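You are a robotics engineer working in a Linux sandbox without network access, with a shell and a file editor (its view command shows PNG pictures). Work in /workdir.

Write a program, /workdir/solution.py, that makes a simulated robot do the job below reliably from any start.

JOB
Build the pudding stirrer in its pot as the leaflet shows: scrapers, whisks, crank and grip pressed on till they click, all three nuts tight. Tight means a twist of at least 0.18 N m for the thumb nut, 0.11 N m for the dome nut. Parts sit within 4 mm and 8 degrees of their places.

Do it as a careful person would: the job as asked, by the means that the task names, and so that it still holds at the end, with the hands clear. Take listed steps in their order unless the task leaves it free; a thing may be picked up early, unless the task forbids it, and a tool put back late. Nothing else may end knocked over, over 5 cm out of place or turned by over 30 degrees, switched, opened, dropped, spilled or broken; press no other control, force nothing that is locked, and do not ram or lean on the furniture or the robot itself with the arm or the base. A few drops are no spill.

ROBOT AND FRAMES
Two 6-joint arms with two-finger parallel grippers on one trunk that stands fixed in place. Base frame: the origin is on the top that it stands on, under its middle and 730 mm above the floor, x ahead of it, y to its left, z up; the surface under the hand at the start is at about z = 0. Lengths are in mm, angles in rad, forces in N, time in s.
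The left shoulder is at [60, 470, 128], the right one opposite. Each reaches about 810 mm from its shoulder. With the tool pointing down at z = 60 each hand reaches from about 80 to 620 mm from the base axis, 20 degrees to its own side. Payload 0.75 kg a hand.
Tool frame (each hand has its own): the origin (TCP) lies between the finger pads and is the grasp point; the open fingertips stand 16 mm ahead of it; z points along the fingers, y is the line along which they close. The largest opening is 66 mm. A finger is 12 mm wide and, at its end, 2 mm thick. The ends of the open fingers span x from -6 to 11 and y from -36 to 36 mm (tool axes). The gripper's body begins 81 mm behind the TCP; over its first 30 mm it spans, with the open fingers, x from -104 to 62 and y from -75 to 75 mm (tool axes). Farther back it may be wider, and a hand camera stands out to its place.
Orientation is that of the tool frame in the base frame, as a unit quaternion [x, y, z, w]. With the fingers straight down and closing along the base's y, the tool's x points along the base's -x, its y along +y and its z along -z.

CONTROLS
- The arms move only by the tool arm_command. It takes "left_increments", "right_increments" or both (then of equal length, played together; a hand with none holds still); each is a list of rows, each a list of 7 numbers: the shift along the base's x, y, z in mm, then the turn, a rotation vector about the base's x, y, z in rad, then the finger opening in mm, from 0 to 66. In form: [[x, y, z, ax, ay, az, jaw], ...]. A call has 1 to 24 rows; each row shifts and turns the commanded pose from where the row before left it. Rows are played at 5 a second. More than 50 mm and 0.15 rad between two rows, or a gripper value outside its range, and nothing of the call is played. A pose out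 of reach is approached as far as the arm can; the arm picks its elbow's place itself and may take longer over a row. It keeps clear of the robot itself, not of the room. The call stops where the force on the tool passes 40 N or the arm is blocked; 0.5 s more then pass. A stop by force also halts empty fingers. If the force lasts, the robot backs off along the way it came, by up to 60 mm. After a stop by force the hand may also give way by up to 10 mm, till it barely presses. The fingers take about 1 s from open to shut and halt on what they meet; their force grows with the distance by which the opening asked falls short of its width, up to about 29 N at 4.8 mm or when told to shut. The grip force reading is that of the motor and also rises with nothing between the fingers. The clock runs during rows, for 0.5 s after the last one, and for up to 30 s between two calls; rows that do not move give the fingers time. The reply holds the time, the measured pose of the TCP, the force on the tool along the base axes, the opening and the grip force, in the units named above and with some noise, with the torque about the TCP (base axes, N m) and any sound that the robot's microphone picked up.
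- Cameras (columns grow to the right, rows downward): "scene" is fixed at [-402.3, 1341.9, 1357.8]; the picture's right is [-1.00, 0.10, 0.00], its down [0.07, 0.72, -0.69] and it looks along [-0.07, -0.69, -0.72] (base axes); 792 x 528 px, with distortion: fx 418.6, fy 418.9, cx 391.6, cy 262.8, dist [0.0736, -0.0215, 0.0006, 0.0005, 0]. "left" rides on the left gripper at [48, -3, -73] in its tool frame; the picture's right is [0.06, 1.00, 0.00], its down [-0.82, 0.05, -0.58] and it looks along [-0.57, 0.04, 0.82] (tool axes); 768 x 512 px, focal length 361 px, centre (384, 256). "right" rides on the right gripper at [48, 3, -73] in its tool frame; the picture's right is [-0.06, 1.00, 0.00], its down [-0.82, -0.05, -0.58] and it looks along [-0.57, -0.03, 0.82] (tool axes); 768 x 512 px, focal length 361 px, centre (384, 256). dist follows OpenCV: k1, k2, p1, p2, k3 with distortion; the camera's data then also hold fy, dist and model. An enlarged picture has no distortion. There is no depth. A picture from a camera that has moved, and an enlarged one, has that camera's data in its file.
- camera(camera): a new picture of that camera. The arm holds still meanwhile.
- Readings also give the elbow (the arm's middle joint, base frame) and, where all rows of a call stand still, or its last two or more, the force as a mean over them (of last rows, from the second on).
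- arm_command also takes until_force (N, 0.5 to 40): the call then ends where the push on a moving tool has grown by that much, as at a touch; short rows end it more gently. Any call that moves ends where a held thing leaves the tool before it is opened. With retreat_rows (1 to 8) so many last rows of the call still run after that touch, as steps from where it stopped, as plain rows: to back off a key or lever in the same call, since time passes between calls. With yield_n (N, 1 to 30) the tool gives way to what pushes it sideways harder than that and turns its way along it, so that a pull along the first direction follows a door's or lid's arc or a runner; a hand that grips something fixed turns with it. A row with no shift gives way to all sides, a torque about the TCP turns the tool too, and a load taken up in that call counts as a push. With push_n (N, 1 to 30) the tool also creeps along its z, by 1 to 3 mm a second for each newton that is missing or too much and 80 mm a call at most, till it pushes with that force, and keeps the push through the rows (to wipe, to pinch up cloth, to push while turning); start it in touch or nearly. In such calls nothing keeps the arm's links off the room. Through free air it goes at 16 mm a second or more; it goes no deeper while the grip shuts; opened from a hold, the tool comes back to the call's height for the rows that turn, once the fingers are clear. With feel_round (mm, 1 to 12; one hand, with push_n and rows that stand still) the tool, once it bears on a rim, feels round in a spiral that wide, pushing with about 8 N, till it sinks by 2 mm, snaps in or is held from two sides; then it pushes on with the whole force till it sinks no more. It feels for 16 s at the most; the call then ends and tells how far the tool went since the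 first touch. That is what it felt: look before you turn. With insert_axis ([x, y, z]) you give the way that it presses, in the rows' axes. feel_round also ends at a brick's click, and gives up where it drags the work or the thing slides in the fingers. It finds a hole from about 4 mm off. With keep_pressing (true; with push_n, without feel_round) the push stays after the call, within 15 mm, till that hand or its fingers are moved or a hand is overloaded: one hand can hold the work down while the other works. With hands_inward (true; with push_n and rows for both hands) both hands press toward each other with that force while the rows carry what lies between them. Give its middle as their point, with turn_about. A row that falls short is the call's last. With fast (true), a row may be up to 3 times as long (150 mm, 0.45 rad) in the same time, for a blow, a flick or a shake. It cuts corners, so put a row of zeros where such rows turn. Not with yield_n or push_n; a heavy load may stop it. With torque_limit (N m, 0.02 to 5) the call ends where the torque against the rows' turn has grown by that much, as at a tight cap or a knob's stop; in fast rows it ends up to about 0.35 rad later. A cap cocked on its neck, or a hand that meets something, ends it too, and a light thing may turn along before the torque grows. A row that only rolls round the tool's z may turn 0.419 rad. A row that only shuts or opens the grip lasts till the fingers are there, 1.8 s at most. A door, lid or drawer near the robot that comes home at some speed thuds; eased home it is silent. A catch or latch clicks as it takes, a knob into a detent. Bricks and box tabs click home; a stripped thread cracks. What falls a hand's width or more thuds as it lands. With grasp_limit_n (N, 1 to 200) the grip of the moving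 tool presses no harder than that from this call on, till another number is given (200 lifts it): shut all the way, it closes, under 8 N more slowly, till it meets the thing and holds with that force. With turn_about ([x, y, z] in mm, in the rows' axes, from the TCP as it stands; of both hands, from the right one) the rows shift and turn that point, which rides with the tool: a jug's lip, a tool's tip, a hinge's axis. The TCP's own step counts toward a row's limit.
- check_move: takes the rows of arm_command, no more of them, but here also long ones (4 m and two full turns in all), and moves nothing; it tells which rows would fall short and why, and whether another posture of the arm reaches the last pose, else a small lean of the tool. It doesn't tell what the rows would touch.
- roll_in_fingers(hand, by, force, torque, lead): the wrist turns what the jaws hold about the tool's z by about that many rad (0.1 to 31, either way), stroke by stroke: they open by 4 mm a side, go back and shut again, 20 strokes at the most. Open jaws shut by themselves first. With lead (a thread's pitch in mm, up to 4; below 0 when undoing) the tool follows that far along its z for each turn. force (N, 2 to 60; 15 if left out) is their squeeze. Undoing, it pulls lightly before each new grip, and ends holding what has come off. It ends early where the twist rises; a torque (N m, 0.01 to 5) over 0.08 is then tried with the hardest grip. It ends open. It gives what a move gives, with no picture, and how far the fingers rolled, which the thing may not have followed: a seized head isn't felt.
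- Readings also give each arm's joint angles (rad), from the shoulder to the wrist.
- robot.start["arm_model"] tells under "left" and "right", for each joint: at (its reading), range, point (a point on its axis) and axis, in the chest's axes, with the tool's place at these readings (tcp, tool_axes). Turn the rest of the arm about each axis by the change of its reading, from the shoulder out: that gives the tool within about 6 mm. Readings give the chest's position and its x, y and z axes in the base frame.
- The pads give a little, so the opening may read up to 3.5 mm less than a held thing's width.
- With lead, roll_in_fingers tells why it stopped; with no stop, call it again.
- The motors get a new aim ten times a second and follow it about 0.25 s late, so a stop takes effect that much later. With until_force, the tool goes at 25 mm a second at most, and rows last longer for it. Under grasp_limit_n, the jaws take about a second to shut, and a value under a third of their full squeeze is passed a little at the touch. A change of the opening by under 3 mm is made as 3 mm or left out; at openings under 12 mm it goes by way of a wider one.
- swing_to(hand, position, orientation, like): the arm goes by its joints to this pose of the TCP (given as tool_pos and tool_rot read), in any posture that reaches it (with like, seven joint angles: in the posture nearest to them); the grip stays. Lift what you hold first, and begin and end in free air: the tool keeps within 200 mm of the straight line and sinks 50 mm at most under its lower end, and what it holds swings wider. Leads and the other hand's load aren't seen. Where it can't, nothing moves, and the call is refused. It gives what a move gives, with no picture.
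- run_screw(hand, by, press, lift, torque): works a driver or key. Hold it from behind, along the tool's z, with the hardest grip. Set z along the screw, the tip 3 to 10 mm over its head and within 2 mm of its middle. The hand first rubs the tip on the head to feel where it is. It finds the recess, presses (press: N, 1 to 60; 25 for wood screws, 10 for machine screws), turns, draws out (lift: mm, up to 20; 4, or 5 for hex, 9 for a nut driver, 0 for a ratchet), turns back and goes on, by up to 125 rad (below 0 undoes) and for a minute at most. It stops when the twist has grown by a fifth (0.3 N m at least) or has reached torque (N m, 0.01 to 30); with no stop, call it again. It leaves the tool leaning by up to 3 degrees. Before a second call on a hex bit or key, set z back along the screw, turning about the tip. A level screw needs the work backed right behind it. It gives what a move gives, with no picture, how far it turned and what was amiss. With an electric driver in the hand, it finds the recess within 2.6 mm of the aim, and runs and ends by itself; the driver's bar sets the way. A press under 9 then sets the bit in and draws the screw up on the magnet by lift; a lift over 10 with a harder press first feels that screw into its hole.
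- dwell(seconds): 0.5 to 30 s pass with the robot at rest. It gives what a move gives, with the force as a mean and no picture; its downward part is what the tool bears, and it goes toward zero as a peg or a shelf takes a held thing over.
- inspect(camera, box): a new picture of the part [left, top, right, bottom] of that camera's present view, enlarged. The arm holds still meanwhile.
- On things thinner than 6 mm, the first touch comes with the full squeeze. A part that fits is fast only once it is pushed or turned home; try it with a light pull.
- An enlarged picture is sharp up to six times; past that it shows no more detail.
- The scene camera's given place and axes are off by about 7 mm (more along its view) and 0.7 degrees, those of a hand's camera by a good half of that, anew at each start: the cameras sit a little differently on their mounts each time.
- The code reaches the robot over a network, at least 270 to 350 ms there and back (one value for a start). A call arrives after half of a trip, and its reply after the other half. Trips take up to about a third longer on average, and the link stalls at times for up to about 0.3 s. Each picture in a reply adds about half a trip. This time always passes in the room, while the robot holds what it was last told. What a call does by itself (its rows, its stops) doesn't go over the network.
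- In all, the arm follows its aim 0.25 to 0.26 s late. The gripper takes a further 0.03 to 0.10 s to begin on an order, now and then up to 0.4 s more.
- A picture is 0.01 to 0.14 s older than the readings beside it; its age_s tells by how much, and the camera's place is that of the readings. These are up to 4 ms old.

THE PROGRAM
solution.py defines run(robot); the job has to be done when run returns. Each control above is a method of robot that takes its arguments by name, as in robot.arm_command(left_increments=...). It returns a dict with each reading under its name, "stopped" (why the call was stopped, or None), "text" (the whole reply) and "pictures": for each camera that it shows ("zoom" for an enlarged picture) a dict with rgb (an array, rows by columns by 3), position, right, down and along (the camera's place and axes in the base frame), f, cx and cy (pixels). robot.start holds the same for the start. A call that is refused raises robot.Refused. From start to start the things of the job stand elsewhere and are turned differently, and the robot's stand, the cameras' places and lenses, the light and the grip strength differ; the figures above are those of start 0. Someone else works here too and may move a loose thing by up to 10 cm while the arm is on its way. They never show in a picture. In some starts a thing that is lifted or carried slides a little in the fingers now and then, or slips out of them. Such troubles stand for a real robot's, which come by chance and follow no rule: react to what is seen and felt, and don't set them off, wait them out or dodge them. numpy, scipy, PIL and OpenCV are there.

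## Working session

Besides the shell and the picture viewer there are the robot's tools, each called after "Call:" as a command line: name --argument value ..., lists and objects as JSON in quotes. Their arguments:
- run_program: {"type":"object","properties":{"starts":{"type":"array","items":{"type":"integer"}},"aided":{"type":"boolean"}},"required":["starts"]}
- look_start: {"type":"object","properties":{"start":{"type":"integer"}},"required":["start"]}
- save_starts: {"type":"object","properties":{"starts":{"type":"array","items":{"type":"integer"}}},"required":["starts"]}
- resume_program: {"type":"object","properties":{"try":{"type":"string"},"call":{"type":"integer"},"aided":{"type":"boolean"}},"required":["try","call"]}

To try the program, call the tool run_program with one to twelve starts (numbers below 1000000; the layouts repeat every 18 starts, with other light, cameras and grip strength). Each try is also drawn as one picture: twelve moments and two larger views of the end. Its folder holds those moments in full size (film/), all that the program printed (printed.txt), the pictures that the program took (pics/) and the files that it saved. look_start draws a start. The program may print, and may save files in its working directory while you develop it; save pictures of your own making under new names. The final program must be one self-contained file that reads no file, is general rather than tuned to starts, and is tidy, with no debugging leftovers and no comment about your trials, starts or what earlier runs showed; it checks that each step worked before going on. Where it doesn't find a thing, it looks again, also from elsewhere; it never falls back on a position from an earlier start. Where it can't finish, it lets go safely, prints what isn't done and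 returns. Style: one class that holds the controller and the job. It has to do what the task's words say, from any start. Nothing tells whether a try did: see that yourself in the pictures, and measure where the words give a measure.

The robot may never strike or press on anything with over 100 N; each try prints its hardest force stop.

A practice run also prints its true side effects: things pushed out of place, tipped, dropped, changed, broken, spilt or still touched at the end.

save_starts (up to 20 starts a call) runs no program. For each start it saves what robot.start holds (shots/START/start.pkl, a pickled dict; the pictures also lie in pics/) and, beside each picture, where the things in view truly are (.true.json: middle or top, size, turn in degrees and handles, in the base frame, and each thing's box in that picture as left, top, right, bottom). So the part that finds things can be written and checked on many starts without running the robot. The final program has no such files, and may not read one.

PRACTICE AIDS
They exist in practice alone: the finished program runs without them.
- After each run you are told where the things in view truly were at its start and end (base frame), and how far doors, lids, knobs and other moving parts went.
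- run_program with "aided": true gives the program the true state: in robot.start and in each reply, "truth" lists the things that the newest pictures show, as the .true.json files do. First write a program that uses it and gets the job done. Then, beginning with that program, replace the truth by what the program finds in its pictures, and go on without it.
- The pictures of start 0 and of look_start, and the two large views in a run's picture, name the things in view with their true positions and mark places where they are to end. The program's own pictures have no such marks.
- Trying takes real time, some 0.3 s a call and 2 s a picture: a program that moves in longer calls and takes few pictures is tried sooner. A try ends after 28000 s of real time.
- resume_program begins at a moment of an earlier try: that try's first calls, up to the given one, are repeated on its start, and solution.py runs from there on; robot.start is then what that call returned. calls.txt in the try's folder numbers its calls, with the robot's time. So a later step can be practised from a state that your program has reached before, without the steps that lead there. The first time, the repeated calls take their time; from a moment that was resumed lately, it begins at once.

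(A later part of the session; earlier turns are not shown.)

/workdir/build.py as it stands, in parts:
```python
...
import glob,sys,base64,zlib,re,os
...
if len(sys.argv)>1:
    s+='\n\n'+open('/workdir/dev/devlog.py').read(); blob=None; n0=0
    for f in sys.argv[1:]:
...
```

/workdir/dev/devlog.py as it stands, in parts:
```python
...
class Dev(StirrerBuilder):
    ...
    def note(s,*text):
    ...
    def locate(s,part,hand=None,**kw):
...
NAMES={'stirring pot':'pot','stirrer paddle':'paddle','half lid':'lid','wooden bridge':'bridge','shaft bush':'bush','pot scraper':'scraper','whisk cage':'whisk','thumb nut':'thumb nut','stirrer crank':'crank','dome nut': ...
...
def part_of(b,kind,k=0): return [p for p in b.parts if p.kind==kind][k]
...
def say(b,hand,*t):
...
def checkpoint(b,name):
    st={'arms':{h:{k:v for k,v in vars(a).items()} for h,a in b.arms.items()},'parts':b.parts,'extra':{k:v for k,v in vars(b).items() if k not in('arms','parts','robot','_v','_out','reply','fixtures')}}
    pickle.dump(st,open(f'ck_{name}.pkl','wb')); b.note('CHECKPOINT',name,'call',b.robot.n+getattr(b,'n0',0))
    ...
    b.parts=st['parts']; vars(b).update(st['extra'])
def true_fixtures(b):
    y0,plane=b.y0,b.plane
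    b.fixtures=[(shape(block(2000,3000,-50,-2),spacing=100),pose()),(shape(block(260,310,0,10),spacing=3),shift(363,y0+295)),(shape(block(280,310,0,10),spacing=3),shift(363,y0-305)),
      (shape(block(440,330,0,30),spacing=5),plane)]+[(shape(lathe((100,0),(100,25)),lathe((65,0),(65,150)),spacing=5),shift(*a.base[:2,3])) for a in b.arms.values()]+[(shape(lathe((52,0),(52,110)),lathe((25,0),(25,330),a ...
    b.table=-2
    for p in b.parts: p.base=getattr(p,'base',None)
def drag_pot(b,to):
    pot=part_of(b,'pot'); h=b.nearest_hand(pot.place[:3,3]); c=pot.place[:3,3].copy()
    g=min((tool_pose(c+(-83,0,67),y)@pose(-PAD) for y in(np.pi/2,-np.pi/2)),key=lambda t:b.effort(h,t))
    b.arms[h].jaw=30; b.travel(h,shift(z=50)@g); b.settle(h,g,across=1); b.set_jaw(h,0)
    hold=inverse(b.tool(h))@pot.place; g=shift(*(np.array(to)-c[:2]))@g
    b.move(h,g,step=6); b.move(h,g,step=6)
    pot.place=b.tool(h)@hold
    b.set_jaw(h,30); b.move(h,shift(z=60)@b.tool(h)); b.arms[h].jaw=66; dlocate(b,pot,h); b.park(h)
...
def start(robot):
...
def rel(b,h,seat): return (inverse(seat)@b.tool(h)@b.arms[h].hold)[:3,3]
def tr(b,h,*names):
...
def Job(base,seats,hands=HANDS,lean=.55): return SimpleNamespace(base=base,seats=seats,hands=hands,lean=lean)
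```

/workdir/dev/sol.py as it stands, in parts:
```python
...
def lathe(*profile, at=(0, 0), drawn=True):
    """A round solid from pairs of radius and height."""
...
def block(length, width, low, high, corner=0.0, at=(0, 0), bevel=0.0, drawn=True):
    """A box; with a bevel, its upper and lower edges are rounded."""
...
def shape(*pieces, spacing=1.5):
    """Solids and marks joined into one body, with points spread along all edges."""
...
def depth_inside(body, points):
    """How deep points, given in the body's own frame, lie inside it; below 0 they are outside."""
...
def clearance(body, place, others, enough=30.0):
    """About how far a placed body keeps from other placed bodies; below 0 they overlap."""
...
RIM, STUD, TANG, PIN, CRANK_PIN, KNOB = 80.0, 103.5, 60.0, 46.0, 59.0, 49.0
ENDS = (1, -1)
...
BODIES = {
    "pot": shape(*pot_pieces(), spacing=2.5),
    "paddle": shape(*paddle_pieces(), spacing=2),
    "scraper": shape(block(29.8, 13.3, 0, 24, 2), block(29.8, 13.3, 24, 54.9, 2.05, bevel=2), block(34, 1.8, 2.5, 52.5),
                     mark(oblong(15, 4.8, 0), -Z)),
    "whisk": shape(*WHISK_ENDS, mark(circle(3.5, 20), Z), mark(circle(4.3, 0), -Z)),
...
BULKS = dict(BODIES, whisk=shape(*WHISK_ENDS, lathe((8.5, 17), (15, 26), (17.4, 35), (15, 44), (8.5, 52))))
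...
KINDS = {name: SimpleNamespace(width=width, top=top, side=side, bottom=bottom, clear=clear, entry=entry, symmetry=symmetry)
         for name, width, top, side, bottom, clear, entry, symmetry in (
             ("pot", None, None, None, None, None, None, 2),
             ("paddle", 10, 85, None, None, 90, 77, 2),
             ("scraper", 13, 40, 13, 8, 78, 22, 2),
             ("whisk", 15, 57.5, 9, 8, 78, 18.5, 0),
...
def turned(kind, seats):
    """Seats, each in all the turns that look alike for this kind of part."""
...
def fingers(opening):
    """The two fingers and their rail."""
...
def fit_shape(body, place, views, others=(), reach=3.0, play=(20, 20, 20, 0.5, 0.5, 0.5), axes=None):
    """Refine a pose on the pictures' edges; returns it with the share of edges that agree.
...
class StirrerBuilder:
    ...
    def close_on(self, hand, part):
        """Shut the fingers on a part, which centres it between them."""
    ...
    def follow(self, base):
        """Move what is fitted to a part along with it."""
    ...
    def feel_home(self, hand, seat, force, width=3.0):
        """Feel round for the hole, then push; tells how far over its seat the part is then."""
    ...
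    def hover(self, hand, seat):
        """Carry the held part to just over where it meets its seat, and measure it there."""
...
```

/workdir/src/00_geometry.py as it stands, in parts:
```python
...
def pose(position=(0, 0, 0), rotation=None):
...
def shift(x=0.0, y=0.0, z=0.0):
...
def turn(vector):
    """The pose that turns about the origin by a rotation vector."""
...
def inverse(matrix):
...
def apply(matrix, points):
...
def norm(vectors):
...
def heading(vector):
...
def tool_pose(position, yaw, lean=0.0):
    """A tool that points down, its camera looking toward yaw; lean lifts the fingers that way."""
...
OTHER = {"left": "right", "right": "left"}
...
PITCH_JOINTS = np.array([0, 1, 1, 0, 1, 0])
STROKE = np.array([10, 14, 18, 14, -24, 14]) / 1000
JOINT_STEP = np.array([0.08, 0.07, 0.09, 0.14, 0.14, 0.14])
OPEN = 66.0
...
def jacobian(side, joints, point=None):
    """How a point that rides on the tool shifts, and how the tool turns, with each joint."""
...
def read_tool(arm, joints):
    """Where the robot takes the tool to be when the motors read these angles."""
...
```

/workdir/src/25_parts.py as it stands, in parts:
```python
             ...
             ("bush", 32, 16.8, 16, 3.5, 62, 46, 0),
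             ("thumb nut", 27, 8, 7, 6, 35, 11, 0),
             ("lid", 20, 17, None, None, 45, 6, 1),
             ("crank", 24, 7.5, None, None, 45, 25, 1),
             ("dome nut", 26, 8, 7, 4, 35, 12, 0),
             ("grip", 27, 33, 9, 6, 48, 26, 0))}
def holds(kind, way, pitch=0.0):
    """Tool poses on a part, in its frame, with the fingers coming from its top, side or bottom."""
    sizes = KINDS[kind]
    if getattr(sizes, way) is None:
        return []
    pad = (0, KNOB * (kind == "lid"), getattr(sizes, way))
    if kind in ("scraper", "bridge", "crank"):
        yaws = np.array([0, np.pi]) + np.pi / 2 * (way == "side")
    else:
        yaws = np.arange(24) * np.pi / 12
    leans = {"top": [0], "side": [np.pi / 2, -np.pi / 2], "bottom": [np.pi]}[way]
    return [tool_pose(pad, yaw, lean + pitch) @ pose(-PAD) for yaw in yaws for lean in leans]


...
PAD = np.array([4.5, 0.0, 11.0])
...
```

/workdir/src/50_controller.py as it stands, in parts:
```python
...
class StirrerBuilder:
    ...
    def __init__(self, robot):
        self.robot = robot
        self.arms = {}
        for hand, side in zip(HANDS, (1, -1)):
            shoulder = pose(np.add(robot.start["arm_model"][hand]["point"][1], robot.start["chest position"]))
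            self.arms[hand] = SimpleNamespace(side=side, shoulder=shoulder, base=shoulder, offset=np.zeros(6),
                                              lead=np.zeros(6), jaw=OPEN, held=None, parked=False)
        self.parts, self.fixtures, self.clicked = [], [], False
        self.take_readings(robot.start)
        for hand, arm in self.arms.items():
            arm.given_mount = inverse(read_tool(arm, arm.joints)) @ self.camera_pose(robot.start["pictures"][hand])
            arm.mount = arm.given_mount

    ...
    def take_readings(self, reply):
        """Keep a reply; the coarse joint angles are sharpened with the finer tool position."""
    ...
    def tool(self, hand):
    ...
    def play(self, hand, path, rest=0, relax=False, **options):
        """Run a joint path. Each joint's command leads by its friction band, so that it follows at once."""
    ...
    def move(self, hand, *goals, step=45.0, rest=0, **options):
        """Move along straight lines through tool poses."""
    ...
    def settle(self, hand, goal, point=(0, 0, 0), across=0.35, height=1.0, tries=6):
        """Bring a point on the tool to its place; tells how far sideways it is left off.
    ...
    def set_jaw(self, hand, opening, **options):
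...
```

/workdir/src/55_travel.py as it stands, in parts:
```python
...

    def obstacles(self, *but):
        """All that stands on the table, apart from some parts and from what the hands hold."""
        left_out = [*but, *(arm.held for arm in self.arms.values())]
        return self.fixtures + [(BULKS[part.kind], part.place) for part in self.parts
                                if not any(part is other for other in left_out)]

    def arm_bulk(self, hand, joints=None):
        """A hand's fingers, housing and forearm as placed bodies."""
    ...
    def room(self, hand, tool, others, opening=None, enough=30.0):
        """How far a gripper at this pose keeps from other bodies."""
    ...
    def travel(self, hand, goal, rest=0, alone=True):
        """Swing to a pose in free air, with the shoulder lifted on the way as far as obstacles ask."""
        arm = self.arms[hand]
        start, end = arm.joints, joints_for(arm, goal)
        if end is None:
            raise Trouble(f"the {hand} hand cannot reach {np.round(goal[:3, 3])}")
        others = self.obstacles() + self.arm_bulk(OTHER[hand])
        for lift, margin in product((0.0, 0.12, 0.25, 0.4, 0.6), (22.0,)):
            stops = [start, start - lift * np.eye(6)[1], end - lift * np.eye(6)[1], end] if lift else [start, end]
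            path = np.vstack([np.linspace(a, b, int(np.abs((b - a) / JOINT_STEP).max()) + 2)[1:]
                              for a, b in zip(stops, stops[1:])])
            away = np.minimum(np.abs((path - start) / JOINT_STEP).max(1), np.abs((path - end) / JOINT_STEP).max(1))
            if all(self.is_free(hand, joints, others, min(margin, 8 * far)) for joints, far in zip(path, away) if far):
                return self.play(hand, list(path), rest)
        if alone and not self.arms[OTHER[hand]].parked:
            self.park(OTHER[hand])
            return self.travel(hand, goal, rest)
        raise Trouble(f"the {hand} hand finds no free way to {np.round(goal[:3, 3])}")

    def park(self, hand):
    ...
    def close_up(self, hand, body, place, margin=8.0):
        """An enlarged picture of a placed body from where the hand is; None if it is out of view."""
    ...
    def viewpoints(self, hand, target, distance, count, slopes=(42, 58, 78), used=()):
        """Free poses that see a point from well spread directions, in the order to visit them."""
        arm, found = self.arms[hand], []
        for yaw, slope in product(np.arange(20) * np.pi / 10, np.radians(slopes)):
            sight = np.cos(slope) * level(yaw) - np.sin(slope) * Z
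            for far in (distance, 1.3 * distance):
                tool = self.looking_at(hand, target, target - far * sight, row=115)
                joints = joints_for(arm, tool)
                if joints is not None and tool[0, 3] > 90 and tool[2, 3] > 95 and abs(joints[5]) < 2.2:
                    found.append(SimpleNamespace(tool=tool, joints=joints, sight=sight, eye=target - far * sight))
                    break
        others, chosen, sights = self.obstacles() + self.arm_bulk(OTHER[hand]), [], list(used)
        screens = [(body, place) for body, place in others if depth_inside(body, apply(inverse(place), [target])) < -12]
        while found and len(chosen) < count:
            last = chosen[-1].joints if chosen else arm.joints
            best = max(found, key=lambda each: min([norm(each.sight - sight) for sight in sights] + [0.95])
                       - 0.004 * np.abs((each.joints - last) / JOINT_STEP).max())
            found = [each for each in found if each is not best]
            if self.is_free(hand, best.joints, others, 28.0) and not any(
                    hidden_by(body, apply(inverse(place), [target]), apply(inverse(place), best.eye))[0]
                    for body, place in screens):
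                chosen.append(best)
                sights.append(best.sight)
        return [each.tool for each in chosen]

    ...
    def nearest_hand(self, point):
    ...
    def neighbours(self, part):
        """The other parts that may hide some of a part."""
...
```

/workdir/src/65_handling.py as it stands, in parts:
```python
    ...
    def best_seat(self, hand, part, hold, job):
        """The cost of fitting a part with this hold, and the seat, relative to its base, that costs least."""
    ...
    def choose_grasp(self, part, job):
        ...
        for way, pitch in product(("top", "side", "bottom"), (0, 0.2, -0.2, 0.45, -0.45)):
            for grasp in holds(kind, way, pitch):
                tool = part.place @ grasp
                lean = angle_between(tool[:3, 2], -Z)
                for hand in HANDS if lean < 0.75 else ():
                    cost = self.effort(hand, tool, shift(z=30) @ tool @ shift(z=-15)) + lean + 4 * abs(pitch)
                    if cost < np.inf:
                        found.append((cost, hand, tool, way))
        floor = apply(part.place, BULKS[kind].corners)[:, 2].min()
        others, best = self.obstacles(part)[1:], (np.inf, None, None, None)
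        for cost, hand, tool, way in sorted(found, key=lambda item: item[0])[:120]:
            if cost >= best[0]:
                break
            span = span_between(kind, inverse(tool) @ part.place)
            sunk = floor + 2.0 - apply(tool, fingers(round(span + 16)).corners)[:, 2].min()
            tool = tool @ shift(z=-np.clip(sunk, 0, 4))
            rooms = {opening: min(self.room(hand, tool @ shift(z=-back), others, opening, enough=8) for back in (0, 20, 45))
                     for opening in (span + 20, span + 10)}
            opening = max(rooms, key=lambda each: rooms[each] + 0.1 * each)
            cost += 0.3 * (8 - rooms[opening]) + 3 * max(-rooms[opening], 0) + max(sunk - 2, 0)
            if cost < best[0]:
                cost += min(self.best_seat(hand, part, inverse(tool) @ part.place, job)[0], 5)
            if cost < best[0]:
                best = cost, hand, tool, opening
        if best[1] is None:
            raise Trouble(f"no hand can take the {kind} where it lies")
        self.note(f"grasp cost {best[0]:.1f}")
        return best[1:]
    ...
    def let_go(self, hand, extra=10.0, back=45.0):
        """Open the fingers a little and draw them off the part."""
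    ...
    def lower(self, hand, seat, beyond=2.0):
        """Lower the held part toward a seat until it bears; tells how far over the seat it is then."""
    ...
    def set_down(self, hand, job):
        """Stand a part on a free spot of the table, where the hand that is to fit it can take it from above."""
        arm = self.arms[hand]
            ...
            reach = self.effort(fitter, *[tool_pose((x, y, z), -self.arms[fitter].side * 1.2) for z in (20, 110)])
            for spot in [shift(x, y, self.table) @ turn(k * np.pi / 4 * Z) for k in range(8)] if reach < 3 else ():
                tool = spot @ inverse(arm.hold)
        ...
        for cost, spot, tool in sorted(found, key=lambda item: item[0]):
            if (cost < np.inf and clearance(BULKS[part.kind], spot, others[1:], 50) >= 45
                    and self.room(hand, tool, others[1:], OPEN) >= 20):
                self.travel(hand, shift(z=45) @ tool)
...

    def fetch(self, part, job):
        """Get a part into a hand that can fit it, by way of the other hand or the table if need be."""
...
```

```bash
cd /workdir && python3 - <<'E'
s=open('src/65_handling.py').read()
s=s.replace("""        floor = apply(part.place, BULKS[kind].corners)[:, 2].min()
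        others, best = self.obstacles(part)[1:], (np.inf, None, None, None)
""","""        others, best = self.obstacles(part), (np.inf, None, None, None)
""")
s=s.replace("""            sunk = floor + 2.0 - apply(tool, fingers(round(span + 16)).corners)[:, 2].min()
""","""            sunk = 2.0 - min(self.room(hand, tool, self.supports, opening, enough=2) for opening in (span, span + 20))
""")
s=s.replace("+ max(sunk - 2, 0)","+ max(sunk - 1, 0) + 3 * max(sunk - 4, 0)")
s=s.replace("""clearance(BULKS[part.kind], spot, others[1:], 50) >= 45
                    and self.room(hand, tool, others[1:], OPEN) >= 20):""","""clearance(BULKS[part.kind], spot, others + self.supports[1:], 50) >= 40
                    and self.room(hand, tool, others, OPEN) >= 20):""")
s=s.replace("shift(x, y, self.table)","shift(x, y)")
open('src/65_handling.py','w').write(s)
s=open('src/55_travel.py').read()
s=s.replace("others = self.obstacles() + self.arm_bulk(OTHER[hand])","others = self.supports + self.obstacles() + self.arm_bulk(OTHER[hand])")
s=s.replace("others, chosen, sights = self.obstacles() + self","others, chosen, sights = self.obstacles() + self")
s=s.replace("""    def obstacles(self, *but):
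        \"\"\"All that stands on the table, apart from some parts and from what the hands hold.\"\"\"""","""    def obstacles(self, *but):
        \"\"\"All that stands on the table and the boards, apart from some parts and from what the hands hold.\"\"\"""")
open('src/55_travel.py','w').write(s)
s=open('src/50_controller.py').read()
s=s.replace("self.parts, self.fixtures, self.clicked = [], [], False","self.parts, self.supports, self.fixtures, self.clicked = [], [], [], False")
open('src/50_controller.py','w').write(s)
s=open('dev/devlog.py').read()
a=s.index("def true_fixtures"); z=s.index("def drag_pot")
s=s[:a]+'''def true_fixtures(b):
    y0,plane=b.y0,b.plane
    b.supports=[(shape(block(2000,3000,-50,0),spacing=100),pose()),(shape(block(260,310,0,10),spacing=3),shift(363,y0+295)),(shape(block(280,310,0,10),spacing=3),shift(363,y0-305))]
    b.fixtures=[(shape(block(440,330,0,30),spacing=5),plane)]+[(shape(lathe((100,0),(100,25)),lathe((65,0),(65,150)),spacing=5),shift(*a.base[:2,3])) for a in b.arms.values()]+[(shape(lathe((52,0),(52,110)),lathe((25,0),(25,330),at=(-35,0)),spacing=5),shift(20,5))]
    for p in b.parts: p.base=getattr(p,'base',None)
def relevel(b):
    p=part_of(b,'pot').place; T=pose(p[:3,3]*(1,1,0))@turn(np.cross(p[:3,2],Z))@pose(-p[:3,3])
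    for a in b.arms.values(): a.base=T@a.base
    for q in b.parts:
        if q.guesses is None: q.place=T@q.place
'''+s[z:]
s=s.replace("'reply','fixtures')","'reply','fixtures','supports')")
open('dev/devlog.py','w').write(s)
E
cat > dev/r4.py <<'E'
TN={v:k for k,v in NAMES.items()}
def prep(b,part,job,look=True):
    h=b.fetch(part,job); a=b.arms[h]
    if look: b.locate(job.base,OTHER[h],count=2,slopes=(58,70,80),reach=3)
    b.park(OTHER[h])
    seat=b.best_seat(h,part,a.hold,job)[1]; goal=job.base.place@seat
    return h,seat,goal
def done(b,h,part,job,seat):
    b.let_go(h); part.base,part.seat=job.base,seat; b.follow(job.base); tr(b,h,TN[part.kind],TN[job.base.kind])
    job.seats=[s for s in job.seats if norm((s-seat)[:3,3])>5]
    b.park(h)
def run(robot):
    b,resumed=start(robot)
    try:
        pot=part_of(b,'pot'); pad=part_of(b,'paddle'); relevel(b)
        h='right'; part=b.arms[h].held; job=Job(pad,[shift(0,PIN*e,5) for e in ENDS]); seat=b.best_seat(h,part,b.arms[h].hold,job)[1]
        b.feel_home(h,pad.place@seat,25); done(b,h,part,job,seat)
        part=part_of(b,'bridge'); job=Job(pot,[shift(z=RIM)]); h,seat,goal=prep(b,part,job)
        b.hover(h,goal); g=b.lower(h,goal)
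        if g>2.5: b.feel_home(h,goal,8)
        done(b,h,part,job,seat); checkpoint(b,'bridge')
        bridge=part; b.locate(bridge); b.note('bridge in pot',(inverse(pot.place)@bridge.place)[:3].ravel())
        part=part_of(b,'bush'); job=Job(bridge,[shift(z=1)]); h,seat,goal=prep(b,part,job,False)
        b.locate(pad,OTHER[h],count=3,reach=3); b.park(OTHER[h])
        off=(apply(pad.place,(0,0,122))-goal[:3,3])*(1,1,0); b.note('shaft off',off)
        b.hover(h,pose(off)@goal); checkpoint(b,'bushhover')
        g=b.lower(h,shift(z=20)@pose(off)@goal,0)
        if g>20: b.feel_home(h,goal,8)
        b.settle(h,shift(z=15)@goal@inverse(b.arms[h].hold),tries=2)
        g=b.lower(h,goal)
        if g>2.5: b.feel_home(h,goal,8)
        done(b,h,part,job,seat); checkpoint(b,'bush')
        part=part_of(b,'thumb nut'); job=Job(pot,[shift(STUD*e,0,92) for e in ENDS],lean=.1); h,seat,goal=prep(b,part,job)
        b.hover(h,goal); checkpoint(b,'nuthover')
        b.lower(h,goal); tr(b,h,'thumb nut')
    except Exception: b.note(traceback.format_exc())
E
python3 build.py dev/r4.py ck=runs/021_start4/ck_hover7.pkl
```

```text
resume runs/021_start4 call 283
```

Call:
resume_program --try "021_start4" --call 283 --aided true

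```text
start 4: the program ran to its end; ended at 902 s after 122 calls; force stops 0; side effects: st nut0 is still touched; picture: runs/022_start4/film.png
truly, at the start (base frame, mm): stirring pot middle [365.0, 15.0, 52.0], turned -90.0 degrees; stirrer paddle middle [435.0, 290.0, 71.0], turned -45.0 degrees; half lid middle [418.0, -277.0, 22.0], turned 1.0 degrees; half lid middle [409.0, -420.0, 22.0], turned -36.0 degrees; wooden bridge middle [363.0, -194.0, 24.0], turned 1.0 degrees; shaft bush middle [283.0, -473.0, 11.0], turned 106.0 degrees; pot scraper middle [257.0, 437.0, 17.0], turned -4.0 degrees; whisk cage middle [290.0, 349.0, 27.0], turned 33.0 degrees; thumb nut middle [330.0, 230.0, 17.0], turned -90.0 degrees; pot scraper middle [210.0, 171.0, 14.0], turned 178.0 degrees; whisk cage middle [314.0, 475.0, 17.0], turned 62.0 degrees; thumb nut middle [151.0, 200.0, 7.0], turned -124.0 degrees; stirrer crank middle [294.0, -292.0, 27.0], turned -89.0 degrees; dome nut middle [173.0, -413.0, 10.0], turned -164.0 degrees; wooden grip middle [115.0, -254.0, 12.0], turned -160.0 degrees; bridge board middle [364.0, -294.0, 9.0], turned -89.0 degrees
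truly, at the end (base frame, mm): stirring pot middle [205.0, -3.0, 52.0], turned -89.0 degrees; stirrer paddle middle [205.0, -2.0, 66.0], turned -91.0 degrees; half lid middle [418.0, -277.0, 22.0], turned 1.0 degrees; half lid middle [409.0, -420.0, 22.0], turned -36.0 degrees; wooden bridge middle [204.0, -2.0, 86.0], turned 91.0 degrees; shaft bush middle [205.0, -2.0, 92.0], turned 156.0 degrees; pot scraper middle [204.0, -62.0, 38.0], turned 89.0 degrees; whisk cage middle [251.0, -3.0, 41.0], turned 1.0 degrees; thumb nut middle [204.0, 101.0, 106.0], turned -114.0 degrees; whisk cage middle [309.0, 484.0, 17.0], turned 125.0 degrees; thumb nut middle [151.0, 200.0, 7.0], turned -124.0 degrees; stirrer crank middle [294.0, -292.0, 27.0], turned -89.0 degrees; dome nut middle [173.0, -413.0, 10.0], turned -164.0 degrees; wooden grip middle [115.0, -254.0, 12.0], turned -160.0 degrees; paddle board middle [365.0, 310.0, 5.0], turned -90.0 degrees; bridge board middle [364.0, -294.0, 9.0], turned -89.0 degrees
```

```bash
cd /workdir && cat $(ls -d runs/* | tail -1)/out.txt | cut -c1-250
```

```text
[1 p0 639s] feel [ 0.14  0.75 -2.08] ['the right tool went since the first touch: [-0.2, -2.2, -17.8]', 'heard: snap', 'stopped in row 6 (right hand): it sank and bears again, or is held from two sides; the commanded pose is now the measured one']
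[4 p1 642s]    truth [([251.0, -4.0, 41.0], 2.0, 0), ([309.0, 484.0, 17.0], 125.0, 73), ([205.0, -4.0, 66.0], -90.0, 0)]
[12 p4 663s] locate bridge [1, 2, 3] [ 360.42 -191.24   22.48] [-0. -0.  1.] yaw 0.6 score [0.7]
[12 p4 663s] grasp cost 0.1
[19 p5 678s] held bridge [4] score 0.77 moved [-0.1   0.79 -1.83] turned [ 0.5  -0.31 -0.04] w 31.3
[24 p7 690s] locate pot [5, 6] [201.48   0.1   52.15] [-0. -0.  1.] yaw -89.4 score [0.71]
[27 p8 698s] held bridge [7] score 0.72 moved [-0.13  0.04 -0.18] turned [-0.34  0.08 -0.  ] w 31.3
[36 p8 716s] hover gap 2.579986050262765
[37 p8 718s] lower gap 21.8 stopped in row 4 (right hand): the force on the tool changed by as much as was asked; the commanded pose now lies on the row's line, as far along as the tool got
[38 p8 720s] lower gap 22.5 stopped in row 3 (right hand): the force on the tool changed by as much as was asked; the commanded pose now lies on the row's line, as far along as the tool got
[39 p8 728s] feel [-2.43  0.59 -1.73] ['the right tool went since the first touch: [-1.8, -5.2, -22.9]', 'stopped in row 6 (right hand): it sank and bears again, or is held from two sides; the commanded pose is now the measured one']
[42 p9 732s]    truth [([205.0, -4.0, 86.0], 91.0, 0), ([205.0, -3.0, 52.0], -89.0, 0)]
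[43 p9 736s] CHECKPOINT bridge call 326
[49 p12 749s] locate bridge [9, 10, 11] [202.1   -1.27  85.61] [-0. -0.  1.] yaw 90.8 score [0.88]
[49 p12 749s] bridge in pot [-1.    0.    0.    1.35 -0.   -1.   -0.    0.65  0.   -0.    1.   78.96]
[56 p15 766s] locate bush [12, 13, 14] [ 279.78 -470.79   10.64] [ 0.  0. -1.] yaw 107.0 score [0.84]
[56 p15 766s] grasp cost 5.9
[62 p16 779s] held bush [15] score 0.75 moved [-0.46  0.76 -0.82] turned [ 0.45 -0.13 -0.1 ] w 17.8
[62 p16 779s] handover cost 0.03595251410706979 0.0
[67 p18 792s] held bush [17, 16] score 0.78 moved [-0.35  0.37 -0.5 ] turned [-0.29 -0.06 -0.2 ] w 17.8
[75 p20 803s] held bush [19, 18] score 0.79 moved [1.19 0.62 1.27] turned [-0.03  0.37  0.24] w 30.8
[77 p20 812s] locate paddle [] [201.71  -0.94  65.93] [ 0. -0.  1.] yaw -89.6 score [0.]
[77 p20 812s] shaft off [-0.32  0.16  0.  ]
[79 p21 816s] held bush [20] score 0.85 moved [-0.4  -0.11 -0.02] turned [ 0.26 -0.57  0.11] w 30.8
[87 p21 832s] hover gap 1.0451075062714184
[87 p21 832s] CHECKPOINT bushhover call 370
[88 p21 834s] lower gap 0.8 None
[91 p21 840s] lower gap 0.0 stopped in row 5 (left hand): the force on the tool changed by as much as was asked; the commanded pose now lies on the row's line, as far along as the tool got
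[92 p21 842s] lower gap -0.1 stopped in row 1 (left hand): the force on the tool changed by as much as was asked; the commanded pose now lies on the row's line, as far along as the tool got
[95 p22 845s]    truth [([205.0, -2.0, 92.0], 156.0, 0), ([204.0, -2.0, 86.0], 91.0, 0)]
[96 p22 849s] CHECKPOINT bush call 379
[103 p25 866s] locate thumb nut [22, 23, 24] [326.46 233.13  17.56] [ 0.   -0.02  1.  ] yaw -86.7 score [0.71]
[103 p25 866s] grasp cost 1.0
[112 p26 884s] held thumb nut [25] score 0.71 moved [-0.3   0.56 -0.49] turned [-0.31  0.34  0.07] w 25.4
[113 p26 888s] locate pot [] [201.48   0.1   52.15] [-0. -0.  1.] yaw -89.4 score [0.]
[115 p27 891s] held thumb nut [26] score 0.68 moved [ 0.01  0.   -0.1 ] turned [0.34 0.12 0.31] w 25.4
[119 p27 898s] hover gap 0.4929341934294357
[119 p27 898s] CHECKPOINT nuthover call 402
[120 p27 900s] lower gap 5.1 stopped in row 5 (left hand): the force on the tool changed by as much as was asked; the commanded pose now lies on the row's line, as far along as the tool got
[121 p27 902s] lower gap 6.0 stopped in row 2 (left hand): the force on the tool changed by as much as was asked; the commanded pose now lies on the row's line, as far along as the tool got
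[122 p28 902s]    truth [([204.0, 101.0, 106.0], -114.0, 0), ([151.0, 200.0, 7.0], -124.0, 0)]
```

```bash
cd /workdir && cat > dev/r5.py <<'E'
def roll(b,h,**kw):
    b.take_readings(b.robot.roll_in_fingers(hand=h,**kw)); b.arms[h].lead=np.zeros(6); say(b,h,'roll',kw,b.reply[h+'_ft_torque'],b.arms[h].joints)
def run(robot):
    b,resumed=start(robot)
    try:
        pot=part_of(b,'pot'); h='left'; a=b.arms[h]; goal=pot.place@shift(-STUD,0,92)
        b.note(jacobian(1,a.joints)@STROKE,a.joints)
        b.lower(h,goal); tr(b,h,'thumb nut')
        for k in range(4):
            roll(b,h,by=12.6,lead=1.25,torque=.25); tr(b,h,'thumb nut','stirring pot')
    except Exception: b.note(traceback.format_exc())
E
python3 build.py dev/r5.py ck=runs/022_start4/ck_nuthover.pkl
```

```text
resume runs/022_start4 call 402
```

Call:
resume_program --try "022_start4" --call 402 --aided true

```text
start 4: the program ran to its end; ended at 1038 s after 11 calls; force stops 0; side effects: st nut0 is still touched; st bridge is still touched; picture: runs/023_start4/film.png
truly, at the start (base frame, mm): stirring pot middle [365.0, 15.0, 52.0], turned -90.0 degrees; stirrer paddle middle [435.0, 290.0, 71.0], turned -45.0 degrees; half lid middle [418.0, -277.0, 22.0], turned 1.0 degrees; half lid middle [409.0, -420.0, 22.0], turned -36.0 degrees; wooden bridge middle [363.0, -194.0, 24.0], turned 1.0 degrees; shaft bush middle [283.0, -473.0, 11.0], turned 106.0 degrees; pot scraper middle [257.0, 437.0, 17.0], turned -4.0 degrees; whisk cage middle [290.0, 349.0, 27.0], turned 33.0 degrees; thumb nut middle [330.0, 230.0, 17.0], turned -90.0 degrees; pot scraper middle [210.0, 171.0, 14.0], turned 178.0 degrees; whisk cage middle [314.0, 475.0, 17.0], turned 62.0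 degrees; thumb nut middle [151.0, 200.0, 7.0], turned -124.0 degrees; stirrer crank middle [294.0, -292.0, 27.0], turned -89.0 degrees; dome nut middle [173.0, -413.0, 10.0], turned -164.0 degrees; wooden grip middle [115.0, -254.0, 12.0], turned -160.0 degrees; bridge board middle [364.0, -294.0, 9.0], turned -89.0 degrees
truly, at the end (base frame, mm): stirring pot middle [205.0, -3.0, 52.0], turned -89.0 degrees; stirrer paddle middle [205.0, -2.0, 66.0], turned -91.0 degrees; half lid middle [418.0, -277.0, 22.0], turned 1.0 degrees; half lid middle [409.0, -420.0, 22.0], turned -36.0 degrees; wooden bridge middle [206.0, -3.0, 86.0], turned 91.0 degrees; pot scraper middle [205.0, -62.0, 38.0], turned 89.0 degrees; thumb nut middle [204.0, 101.0, 103.0], turned -10.0 degrees; whisk cage middle [309.0, 484.0, 17.0], turned 125.0 degrees; thumb nut middle [151.0, 200.0, 7.0], turned -124.0 degrees; stirrer crank middle [294.0, -292.0, 27.0], turned -89.0 degrees; dome nut middle [173.0, -413.0, 10.0], turned -164.0 degrees; wooden grip middle [115.0, -254.0, 12.0], turned -160.0 degrees; paddle board middle [365.0, 310.0, 5.0], turned -90.0 degrees; bridge board middle [364.0, -294.0, 9.0], turned -89.0 degrees; stirrer leaflet middle [637.0, 15.0, 133.0], turned -90.0 degrees
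```

```bash
cd /workdir && cat $(ls -d runs/* | tail -1)/out.txt | cut -c1-600
```

```text
[0 p0 898s] [ -6.5   -1.96 -10.94   0.     0.02   0.01] [ 1.23  0.18  1.68 -0.05  1.25 -0.01]
[1 p0 900s] lower gap 5.0 stopped in row 5 (left hand): the force on the tool changed by as much as was asked; the commanded pose now lies on the row's line, as far along as the tool got
[2 p0 902s] lower gap 4.9 stopped in row 2 (left hand): the force on the tool changed by as much as was asked; the commanded pose now lies on the row's line, as far along as the tool got
[3 p1 902s]    truth [([204.0, 101.0, 105.0], -98.0, 0)]
[4 p1 967s] roll {'by': 12.6, 'lead': 1.25, 'torque': 0.25} [0.0, -0.12, -0.05] [ 1.23  0.17  1.73 -0.06  1.21 -2.65] tcp [198.94 103.24 118.82] F [-2.4  3.7 -1.2] w 60.7 gf 0.0 stop None ['fingers rolled: 8.221', 'strokes: 7']
[5 p2 967s]    truth [([203.0, 101.0, 104.0], 155.0, 0), ([151.0, 200.0, 7.0], -124.0, 0), ([205.0, -3.0, 52.0], -89.0, 0)]
[6 p2 1032s] roll {'by': 12.6, 'lead': 1.25, 'torque': 0.25} [0.13, 0.07, -0.24] [ 1.25  0.19  1.74 -0.08  1.21 -2.96] tcp [194.21 104.96 108.91] F [-2.1  1.9  1. ] w 32.8 gf 14.2 stop the grip shut on nothing ['fingers rolled: 3.142', 'strokes: 2', 'stopped: the grip shut on nothing']
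[7 p3 1032s]    truth [([203.0, 101.0, 103.0], -12.0, 0), ([151.0, 200.0, 7.0], -124.0, 0), ([205.0, -3.0, 52.0], -89.0, 0)]
[8 p3 1034s] roll {'by': 12.6, 'lead': 1.25, 'torque': 0.25} [-0.04, 0.16, -0.18] [ 1.25  0.19  1.74 -0.07  1.22 -2.97] tcp [194.08 106.75 108.96] F [-3.6  9.  -1.7] w 31.5 gf 16.4 stop the jaws are shut, and hold nothing ['fingers rolled: 0.0', 'strokes: 0', 'stopped: the jaws are shut, and hold nothing']
[9 p4 1034s]    truth [([204.0, 101.0, 103.0], -10.0, 0), ([151.0, 200.0, 7.0], -124.0, 0), ([205.0, -3.0, 52.0], -89.0, 0)]
[10 p4 1037s] roll {'by': 12.6, 'lead': 1.25, 'torque': 0.25} [0.02, 0.2, -0.15] [ 1.25  0.19  1.74 -0.07  1.22 -2.99] tcp [194.37 106.97 109.06] F [-2.4  6.4  0.1] w 31.1 gf 15.9 stop the jaws are shut, and hold nothing ['fingers rolled: 0.0', 'strokes: 0', 'stopped: the jaws are shut, and hold nothing']
[11 p5 1037s]    truth [([204.0, 101.0, 103.0], -10.0, 0), ([151.0, 200.0, 7.0], -124.0, 0), ([205.0, -3.0, 52.0], -89.0, 0)]
```

```bash
cd /workdir && python3 - <<'E'
s=open('src/25_parts.py').read()
s=s.replace("""    return [tool_pose(pad, yaw, lean + pitch) @ pose(-PAD) for yaw in yaws for lean in leans]""","""    on_tool = PAD * (0, 0, 1) if way == "top" and kind.endswith("nut") else PAD
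    return [tool_pose(pad, yaw, lean + pitch) @ pose(-on_tool) for yaw in yaws for lean in leans]""")
s=s.replace('("thumb nut", 27, 8,','("thumb nut", 27, 7.5,').replace('("dome nut", 26, 8,','("dome nut", 26, 7.5,')
open('src/25_parts.py','w').write(s)
s=open('src/00_geometry.py').read()
s=s.replace("STROKE = np.array([10, 14, 18, 14, -24, 14]) / 1000","STROKE = np.array([8, 14, 18, -14, -24, 14]) / 1000")
open('src/00_geometry.py','w').write(s)
E
cat > dev/r5.py <<'E'
exec(open('/dev/null').read())
def twist(b,h): return -b.reply[h+'_ft_torque'][2]*-1
def stroke(b,h,angle,step,drop=0,**kw):
    a=b.arms[h]; q0=a.joints.copy(); e=np.eye(6)[5]*-a.side
    n=int(np.ceil(abs(angle)/step)); dq=np.linalg.solve(jacobian(a.side,q0+a.offset),[0,0,-drop,0,0,0])
    b.play(h,[q0+(e*angle+dq)*k/n for k in range(1,n+1)],**kw); return (a.joints-q0)@e
def run(robot):
    b,resumed=start(robot)
    try:
        pot=part_of(b,'pot'); 
        part=part_of(b,'thumb nut'); job=Job(pot,[shift(STUD*e,0,92) for e in ENDS],lean=.1); h=b.fetch(part,job); a=b.arms[h]
        seat=b.best_seat(h,part,a.hold,job)[1]; goal=job.base.place@seat
        b.hover(h,goal); checkpoint(b,'nuthover'); b.note(a.hold[:3].ravel())
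        gap=b.lower(h,goal); tr(b,h,'thumb nut')
        for k in range(9):
            turned_=stroke(b,h,2.7+a.side*a.joints[5],.14,drop=.8,torque_limit=.1); gap-=turned_/2/np.pi
            say(b,h,'stroke',turned_,'gap',gap,b.reply[h+'_ft_torque'],rel(b,h,goal)); tr(b,h,'thumb nut')
            if b.reply['stopped']: break
            b.set_jaw(h,35); stroke(b,h,-5.4,.14)
            t=b.tool(h); g=min((goal@shift(z=max(gap,0))@turn(Z*heading((inverse(goal)@t)[:3,0]))@turn(np.pi*Y)@turn(np.pi*Z*0)@shift(z=-18.5) ,),key=lambda x:0) if 0 else pose(apply(goal,(0,0,max(gap,0)+18.5)),t[:3,:3])
            g=pose(g[:3,3],(turn(np.cross(t[:3,2],-goal[:3,2]))@t)[:3,:3])
            b.move(h,g); b.note('  off',b.tool(h)[:3,3]-g[:3,3]); b.set_jaw(h,0)
        checkpoint(b,'snug')
        for k in range(14):
            stroke(b,h,.03,.015,rest=1); b.note('tw',a.joints[5],b.reply[h+'_ft_torque'],b.reply['stopped'],b.reply['text'].count('heard'))
            if abs(b.reply[h+'_ft_torque'][2])>.5: break
        tr(b,h,'thumb nut','stirring pot')
    except Exception: b.note(traceback.format_exc())
E
sed -i 1d dev/r5.py; python3 build.py dev/r5.py ck=runs/022_start4/ck_bush.pkl
```

```text
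resume runs/022_start4 call 379
```

Call:
resume_program --try "022_start4" --call 379 --aided true

```text
start 4: the program ran to its end; ended at 1120 s after 108 calls; force stops 0; side effects: st nut0 is still touched; picture: runs/024_start4/film.png
truly, at the start (base frame, mm): stirring pot middle [365.0, 15.0, 52.0], turned -90.0 degrees; stirrer paddle middle [435.0, 290.0, 71.0], turned -45.0 degrees; half lid middle [418.0, -277.0, 22.0], turned 1.0 degrees; half lid middle [409.0, -420.0, 22.0], turned -36.0 degrees; wooden bridge middle [363.0, -194.0, 24.0], turned 1.0 degrees; shaft bush middle [283.0, -473.0, 11.0], turned 106.0 degrees; pot scraper middle [257.0, 437.0, 17.0], turned -4.0 degrees; whisk cage middle [290.0, 349.0, 27.0], turned 33.0 degrees; thumb nut middle [330.0, 230.0, 17.0], turned -90.0 degrees; pot scraper middle [210.0, 171.0, 14.0], turned 178.0 degrees; whisk cage middle [314.0, 475.0, 17.0], turned 62.0 degrees; thumb nut middle [151.0, 200.0, 7.0], turned -124.0 degrees; stirrer crank middle [294.0, -292.0, 27.0], turned -89.0 degrees; dome nut middle [173.0, -413.0, 10.0], turned -164.0 degrees; wooden grip middle [115.0, -254.0, 12.0], turned -160.0 degrees; bridge board middle [364.0, -294.0, 9.0], turned -89.0 degrees
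truly, at the end (base frame, mm): stirring pot middle [205.0, 0.0, 52.0], turned -90.0 degrees; stirrer paddle middle [205.0, 1.0, 66.0], turned -91.0 degrees; half lid middle [418.0, -277.0, 22.0], turned 1.0 degrees; half lid middle [409.0, -420.0, 22.0], turned -36.0 degrees; wooden bridge middle [205.0, -1.0, 86.0], turned 91.0 degrees; pot scraper middle [204.0, -59.0, 38.0], turned 89.0 degrees; whisk cage middle [251.0, 0.0, 41.0], turned 1.0 degrees; thumb nut middle [204.0, 104.0, 99.0], turned 80.0 degrees; whisk cage middle [309.0, 484.0, 17.0], turned 125.0 degrees; thumb nut middle [151.0, 200.0, 7.0], turned -124.0 degrees; stirrer crank middle [294.0, -292.0, 27.0], turned -89.0 degrees; dome nut middle [173.0, -413.0, 10.0], turned -164.0 degrees; wooden grip middle [115.0, -254.0, 12.0], turned -160.0 degrees; paddle board middle [365.0, 311.0, 5.0], turned -90.0 degrees; bridge board middle [364.0, -294.0, 9.0], turned -89.0 degrees; stirrer leaflet middle [637.0, 15.0, 133.0], turned -90.0 degrees
```

```bash
cd /workdir && cat $(ls -d runs/* | tail -1)/out.txt | cut -c1-330
```

```text
[7 p3 866s] locate thumb nut [0, 1, 2] [326.61 233.14  17.29] [-0.01 -0.01  1.  ] yaw -75.3 score [0.73]
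[7 p3 866s] grasp cost 1.0
[14 p4 881s] held thumb nut [3] score 0.72 moved [-0.48  0.56  0.18] turned [0.51 0.8  0.18] w 25.9
[16 p5 884s] held thumb nut [4] score 0.66 moved [ 0.05 -0.06 -0.11] turned [ 0.9  -0.28 -1.93] w 25.9
[25 p5 902s] hover gap 0.6040388517690204
[25 p5 902s] CHECKPOINT nuthover call 404
[25 p5 902s] [-0.73 -0.69 -0.01 -0.48 -0.69  0.73  0.02  0.35 -0.01  0.02 -1.   17.76]
[26 p5 903s] lower gap 5.1 stopped in row 5 (left hand): the force on the tool changed by as much as was asked; the commanded pose now lies on the row's line, as far along as the tool got
[27 p5 905s] lower gap 5.3 stopped in row 2 (left hand): the force on the tool changed by as much as was asked; the commanded pose now lies on the row's line, as far along as the tool got
[28 p6 905s]    truth [([203.0, 101.0, 105.0], -128.0, 0)]
[29 p6 911s] stroke 2.665009324151077 gap 4.875238344296757 [-0.16, 0.16, 0.08] [ 0.53 -2.09  5.46] tcp [198.26 103.58 115.91] F [ 2.1 -5.2  1.3] w 25.9 gf 33.0 stop None []
[30 p7 911s]    truth [([202.0, 102.0, 105.0], 79.0, 0), ([151.0, 200.0, 7.0], -124.0, 0)]
[34 p7 923s]   off [ 0.58  1.26 -2.51]
[37 p7 937s] stroke 5.356069015844275 gap 4.022793484883797 [0.3, -0.07, 0.0] [-0.47 -0.57  3.51] tcp [200.29 103.83 113.95] F [ 2.2 -8.2  0.6] w 25.4 gf 33.2 stop None []
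[38 p8 937s]    truth [([203.0, 103.0, 104.0], 151.0, 0), ([151.0, 200.0, 7.0], -124.0, 0)]
[42 p8 949s]   off [ 0.19  0.35 -0.09]
[45 p8 961s] stroke 5.380647884247663 gap 3.1664367770688333 [0.22, 0.02, 0.05] [-0.66 -1.22  4.36] tcp [199.56 104.29 114.81] F [ 2.4 -8.4  0.5] w 25.7 gf 33.0 stop None []
[46 p9 961s]    truth [([202.0, 103.0, 103.0], -156.0, 0), ([151.0, 200.0, 7.0], -124.0, 0)]
[50 p9 973s]   off [ 1.08  0.29 -1.13]
[53 p9 985s] stroke 5.360123941605305 gap 2.3133465561771356 [0.25, -0.03, 0.03] [-2.62  2.43  2.6 ] tcp [203.78 104.81 113.06] F [  3.1 -10.1  -0.4] w 25.6 gf 33.1 stop None []
[54 p10 985s]    truth [([205.0, 104.0, 102.0], -105.0, 0), ([151.0, 200.0, 7.0], -124.0, 0)]
[58 p10 997s]   off [-0.9   0.23  0.74]
[61 p10 1009s] stroke 5.386259963504772 gap 1.4560966582073793 [0.33, -0.05, 0.02] [-1.81  0.96  3.31] tcp [202.04 104.65 113.76] F [ 3.  -6.2  1.8] w 25.4 gf 32.7 stop None []
[62 p11 1009s]    truth [([204.0, 104.0, 102.0], -55.0, 0), ([151.0, 200.0, 7.0], -124.0, 0)]
[66 p11 1021s]   off [-1.08  0.58 -0.16]
[69 p11 1033s] stroke 5.376263425880226 gap 0.6004377586143737 [0.24, 0.06, 0.05] [-2.25  2.39  2.09] tcp [203.51 104.61 112.54] F [ 4.2 -8.9  1.5] w 25.4 gf 33.1 stop None []
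[70 p12 1033s]    truth [([206.0, 104.0, 101.0], 1.0, 0), ([151.0, 200.0, 7.0], -124.0, 0)]
[74 p12 1045s]   off [ 0.2   0.04 -0.38]
[77 p12 1058s] stroke 5.374506950676593 gap -0.2549415892675554 [0.19, -0.12, 0.02] [-0.6   2.78 -0.2 ] tcp [203.29 103.   110.25] F [  5.4 -12.6  -0.2] w 24.8 gf 32.8 stop None []
[78 p13 1058s]    truth [([204.0, 104.0, 100.0], 55.0, 0), ([151.0, 200.0, 7.0], -124.0, 0)]
[82 p13 1070s]   off [-0.5  -0.01 -1.7 ]
[85 p13 1084s] stroke 5.383408571739977 gap -1.111737674143253 [-0.12, -0.24, 0.02] [-1.8   1.94 -0.96] tcp [203.05 104.37 109.49] F [ 2.7 -5.   0.4] w 25.4 gf 33.3 stop None []
[86 p14 1084s]    truth [([204.0, 104.0, 99.0], 103.0, 0), ([151.0, 200.0, 7.0], -124.0, 0)]
[90 p14 1096s]   off [ 0.34  0.23 -0.8 ]
[92 p14 1100s] stroke 0.25567565313351626 gap -1.152429718167701 [-0.06, 0.18, -0.19] [-0.6  -1.06 -0.18] tcp [199.77 103.93 110.26] F [ 0.1  1.  -0.1] w 25.2 gf 33.1 stop stopped in row 3 (left hand): the torque grew by the amount asked; the commanded pose is now the measured one ['stopped in row 3 (left hand): the torque grew 
[93 p15 1100s]    truth [([204.0, 104.0, 99.0], 89.0, 0)]
[93 p15 1100s] CHECKPOINT snug call 472
[94 p15 1101s] tw 2.431291950507958 [0.13, 0.12, 0.15] None 0
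[95 p15 1103s] tw 2.4142086610571707 [-0.17, 0.09, 0.23] None 0
[96 p15 1104s] tw 2.384517689362447 [-0.22, 0.01, 0.24] None 0
[97 p15 1106s] tw 2.360651221811922 [0.28, 0.02, 0.27] None 0
[98 p15 1107s] tw 2.3354685462981664 [-0.26, -0.09, 0.3] None 0
[99 p15 1108s] tw 2.300032005936809 [-0.28, -0.12, 0.3] None 0
[100 p15 1110s] tw 2.2742580217758244 [0.2, 0.0, 0.3] None 0
[101 p15 1111s] tw 2.243227143662647 [0.22, -0.02, 0.32] None 0
[102 p15 1112s] tw 2.211214049488743 [-0.16, -0.06, 0.33] None 0
[103 p15 1114s] tw 2.187180326893231 [0.05, 0.0, 0.38] None 0
[104 p15 1115s] tw 2.1469297426791 [-0.35, -0.31, 0.29] None 0
[105 p15 1117s] tw 2.0906930061356914 [-0.33, -0.11, 0.05] None 0
[106 p15 1118s] tw 2.073311712694782 [-0.36, -0.13, 0.16] None 0
[107 p15 1120s] tw 2.033046505344156 [0.17, -0.07, 0.11] None 0
[108 p16 1120s]    truth [([204.0, 104.0, 99.0], 80.0, 0), ([151.0, 200.0, 7.0], -124.0, 0), ([205.0, 0.0, 52.0], -90.0, 0)]
```

```bash
cd /workdir
cat >> src/70_assembly.py <<'E'

    # ------------------------------------------------------------ nuts

    def twist(self, hand):
        """The torque that the wrist turns a right-hand nut on with, its own friction included."""
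        arm = self.arms[hand]
        return -read_tool(arm, arm.joints)[:3, 2] @ self.reply[hand + "_ft_torque"]

    def roll(self, hand, angle, step=0.14, sink=0.0, **options):
        """Turn the wrist alone, clockwise from above, while the hand sinks; tells how far it turned."""
        arm = self.arms[hand]
        start, count = arm.joints, int(abs(angle) / step) + 1
        motion = np.linalg.solve(jacobian(arm.side, start + arm.offset), np.r_[-sink * Z, 0, 0, 0])
        motion[5] -= arm.side * angle
        self.play(hand, [start + motion * (k + 1) / count for k in range(count)], **options)
        return arm.side * (start - arm.joints)[5]

    def regrip(self, hand, nut, wound, aside=0.0):
        """Let go of a nut, turn the wrist back, see where the nut is and take it again."""
        arm, body = self.arms[hand], BODIES[nut.kind]
        nut.place = self.tool(hand) @ arm.hold
        self.set_jaw(hand, KINDS[nut.kind].width + 12)
        arm.held = None
        self.roll(hand, arm.side * arm.joints[5] - wound, rest=1)
        view = self.close_up(hand, body, nut.place)
        upright = pose(nut.place[:3, 3])
        nut.place, score = fit_shape(body, upright, [view], self.neighbours(nut), 2.5, (2, 2, 1, 0.005, 0.005, 0.001))
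        self.note(f"regrip {view.index} {score:.2f}", nut.place[:3, 3], nut.place[:3, 3] - upright[:3, 3])
        tool = self.tool(hand)
        tool = turn(np.cross(tool[:3, 2], -Z)) @ pose(rotation=tool[:3, :3])
        goal = pose(nut.place[:3, 3] + KINDS[nut.kind].top * Z) @ tool @ shift(-aside, 0, -PAD[2])
        for _ in range(3):
            gap = (goal - self.tool(hand))[:3, 3]
            if norm(gap[:2]) < 1.0 and abs(gap[2]) < 0.8:
                break
            self.move(hand, goal, step=1.0)
        self.note("   off", (inverse(goal) @ self.tool(hand))[:3, 3])
        self.close_on(hand, nut)
E
cat > dev/r5.py <<'E'
TN={v:k for k,v in NAMES.items()}
def prep(b,part,job,look=None):
    h=b.fetch(part,job); a=b.arms[h]
    b.park(OTHER[h])
    seat=b.best_seat(h,part,a.hold,job)[1]; goal=job.base.place@seat
    return h,seat,goal
def done(b,h,part,job,seat):
    b.let_go(h); part.base,part.seat=job.base,seat; b.follow(job.base); tr(b,h,TN[part.kind],TN[job.base.kind])
    job.seats=[s for s in job.seats if norm((s-seat)[:3,3])>5 or part.kind=='lid' and abs(s-seat).max()>.5]
    b.park(h)
def top(b,part,z=110,**kw):
    h=b.nearest_hand(part.place[:3,3]); b.locate(part,h,target=apply(part.place,(0,0,z)),reach=4,**kw); b.park(h)
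def run(robot):
    b,resumed=start(robot)
    try:
        pot=part_of(b,'pot'); pad=part_of(b,'paddle'); h='left'; a=b.arms[h]; part=a.held
        job=Job(pot,[shift(STUD*e,0,92) for e in ENDS],lean=.1); seat=shift(-STUD,0,92)
        b.regrip(h,part,2.0,4); 
        for k in range(14):
            b.roll(h,.03,.016,rest=1); b.note('tw',a.joints[5],b.twist(h),b.reply['stopped'],b.reply['text'].count('heard'))
            if b.twist(h)>.4: break
        b.roll(h,-.03); done(b,h,part,job,seat)
        top(b,pot,135); top(b,pad,130)
        job=Job(pot,[shift(z=74.5),shift(z=74.5)@turn(np.pi*Z)])
        for k in (0,1):
            part=part_of(b,'lid',k); h,seat,goal=prep(b,part,job); b.hover(h,goal); b.lower(h,goal); done(b,h,part,job,seat)
        checkpoint(b,'lids')
        top(b,pad,130)
        part=part_of(b,'crank'); job=Job(pad,[shift(z=97.5)@turn(0*Z)]); h,seat,goal=prep(b,part,job); b.hover(h,goal); checkpoint(b,'crankhover')
        b.feel_home(h,goal,25); done(b,h,part,job,seat); b.locate(part); b.note((inverse(pad.place)@part.place)[:3].ravel()); checkpoint(b,'crank')
        crank=part; part=part_of(b,'dome nut'); job=Job(crank,[shift(z=13.3)],lean=.1); h,seat,goal=prep(b,part,job); b.hover(h,goal); checkpoint(b,'domehover')
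        b.lower(h,goal); tr(b,h,'dome nut')
    except Exception: b.note(traceback.format_exc())
E
python3 - <<'E'
s=open('/workdir/src/55_travel.py').read()
s=s.replace("if depth_inside(body, apply(inverse(place), [target])) < -12]","if depth_inside(body, apply(inverse(place), [target])) < -12]")
open('/workdir/src/55_travel.py','w').write(s)
E
python3 build.py dev/r5.py ck=runs/024_start4/ck_snug.pkl
```

```text
resume runs/024_start4 call 472
```

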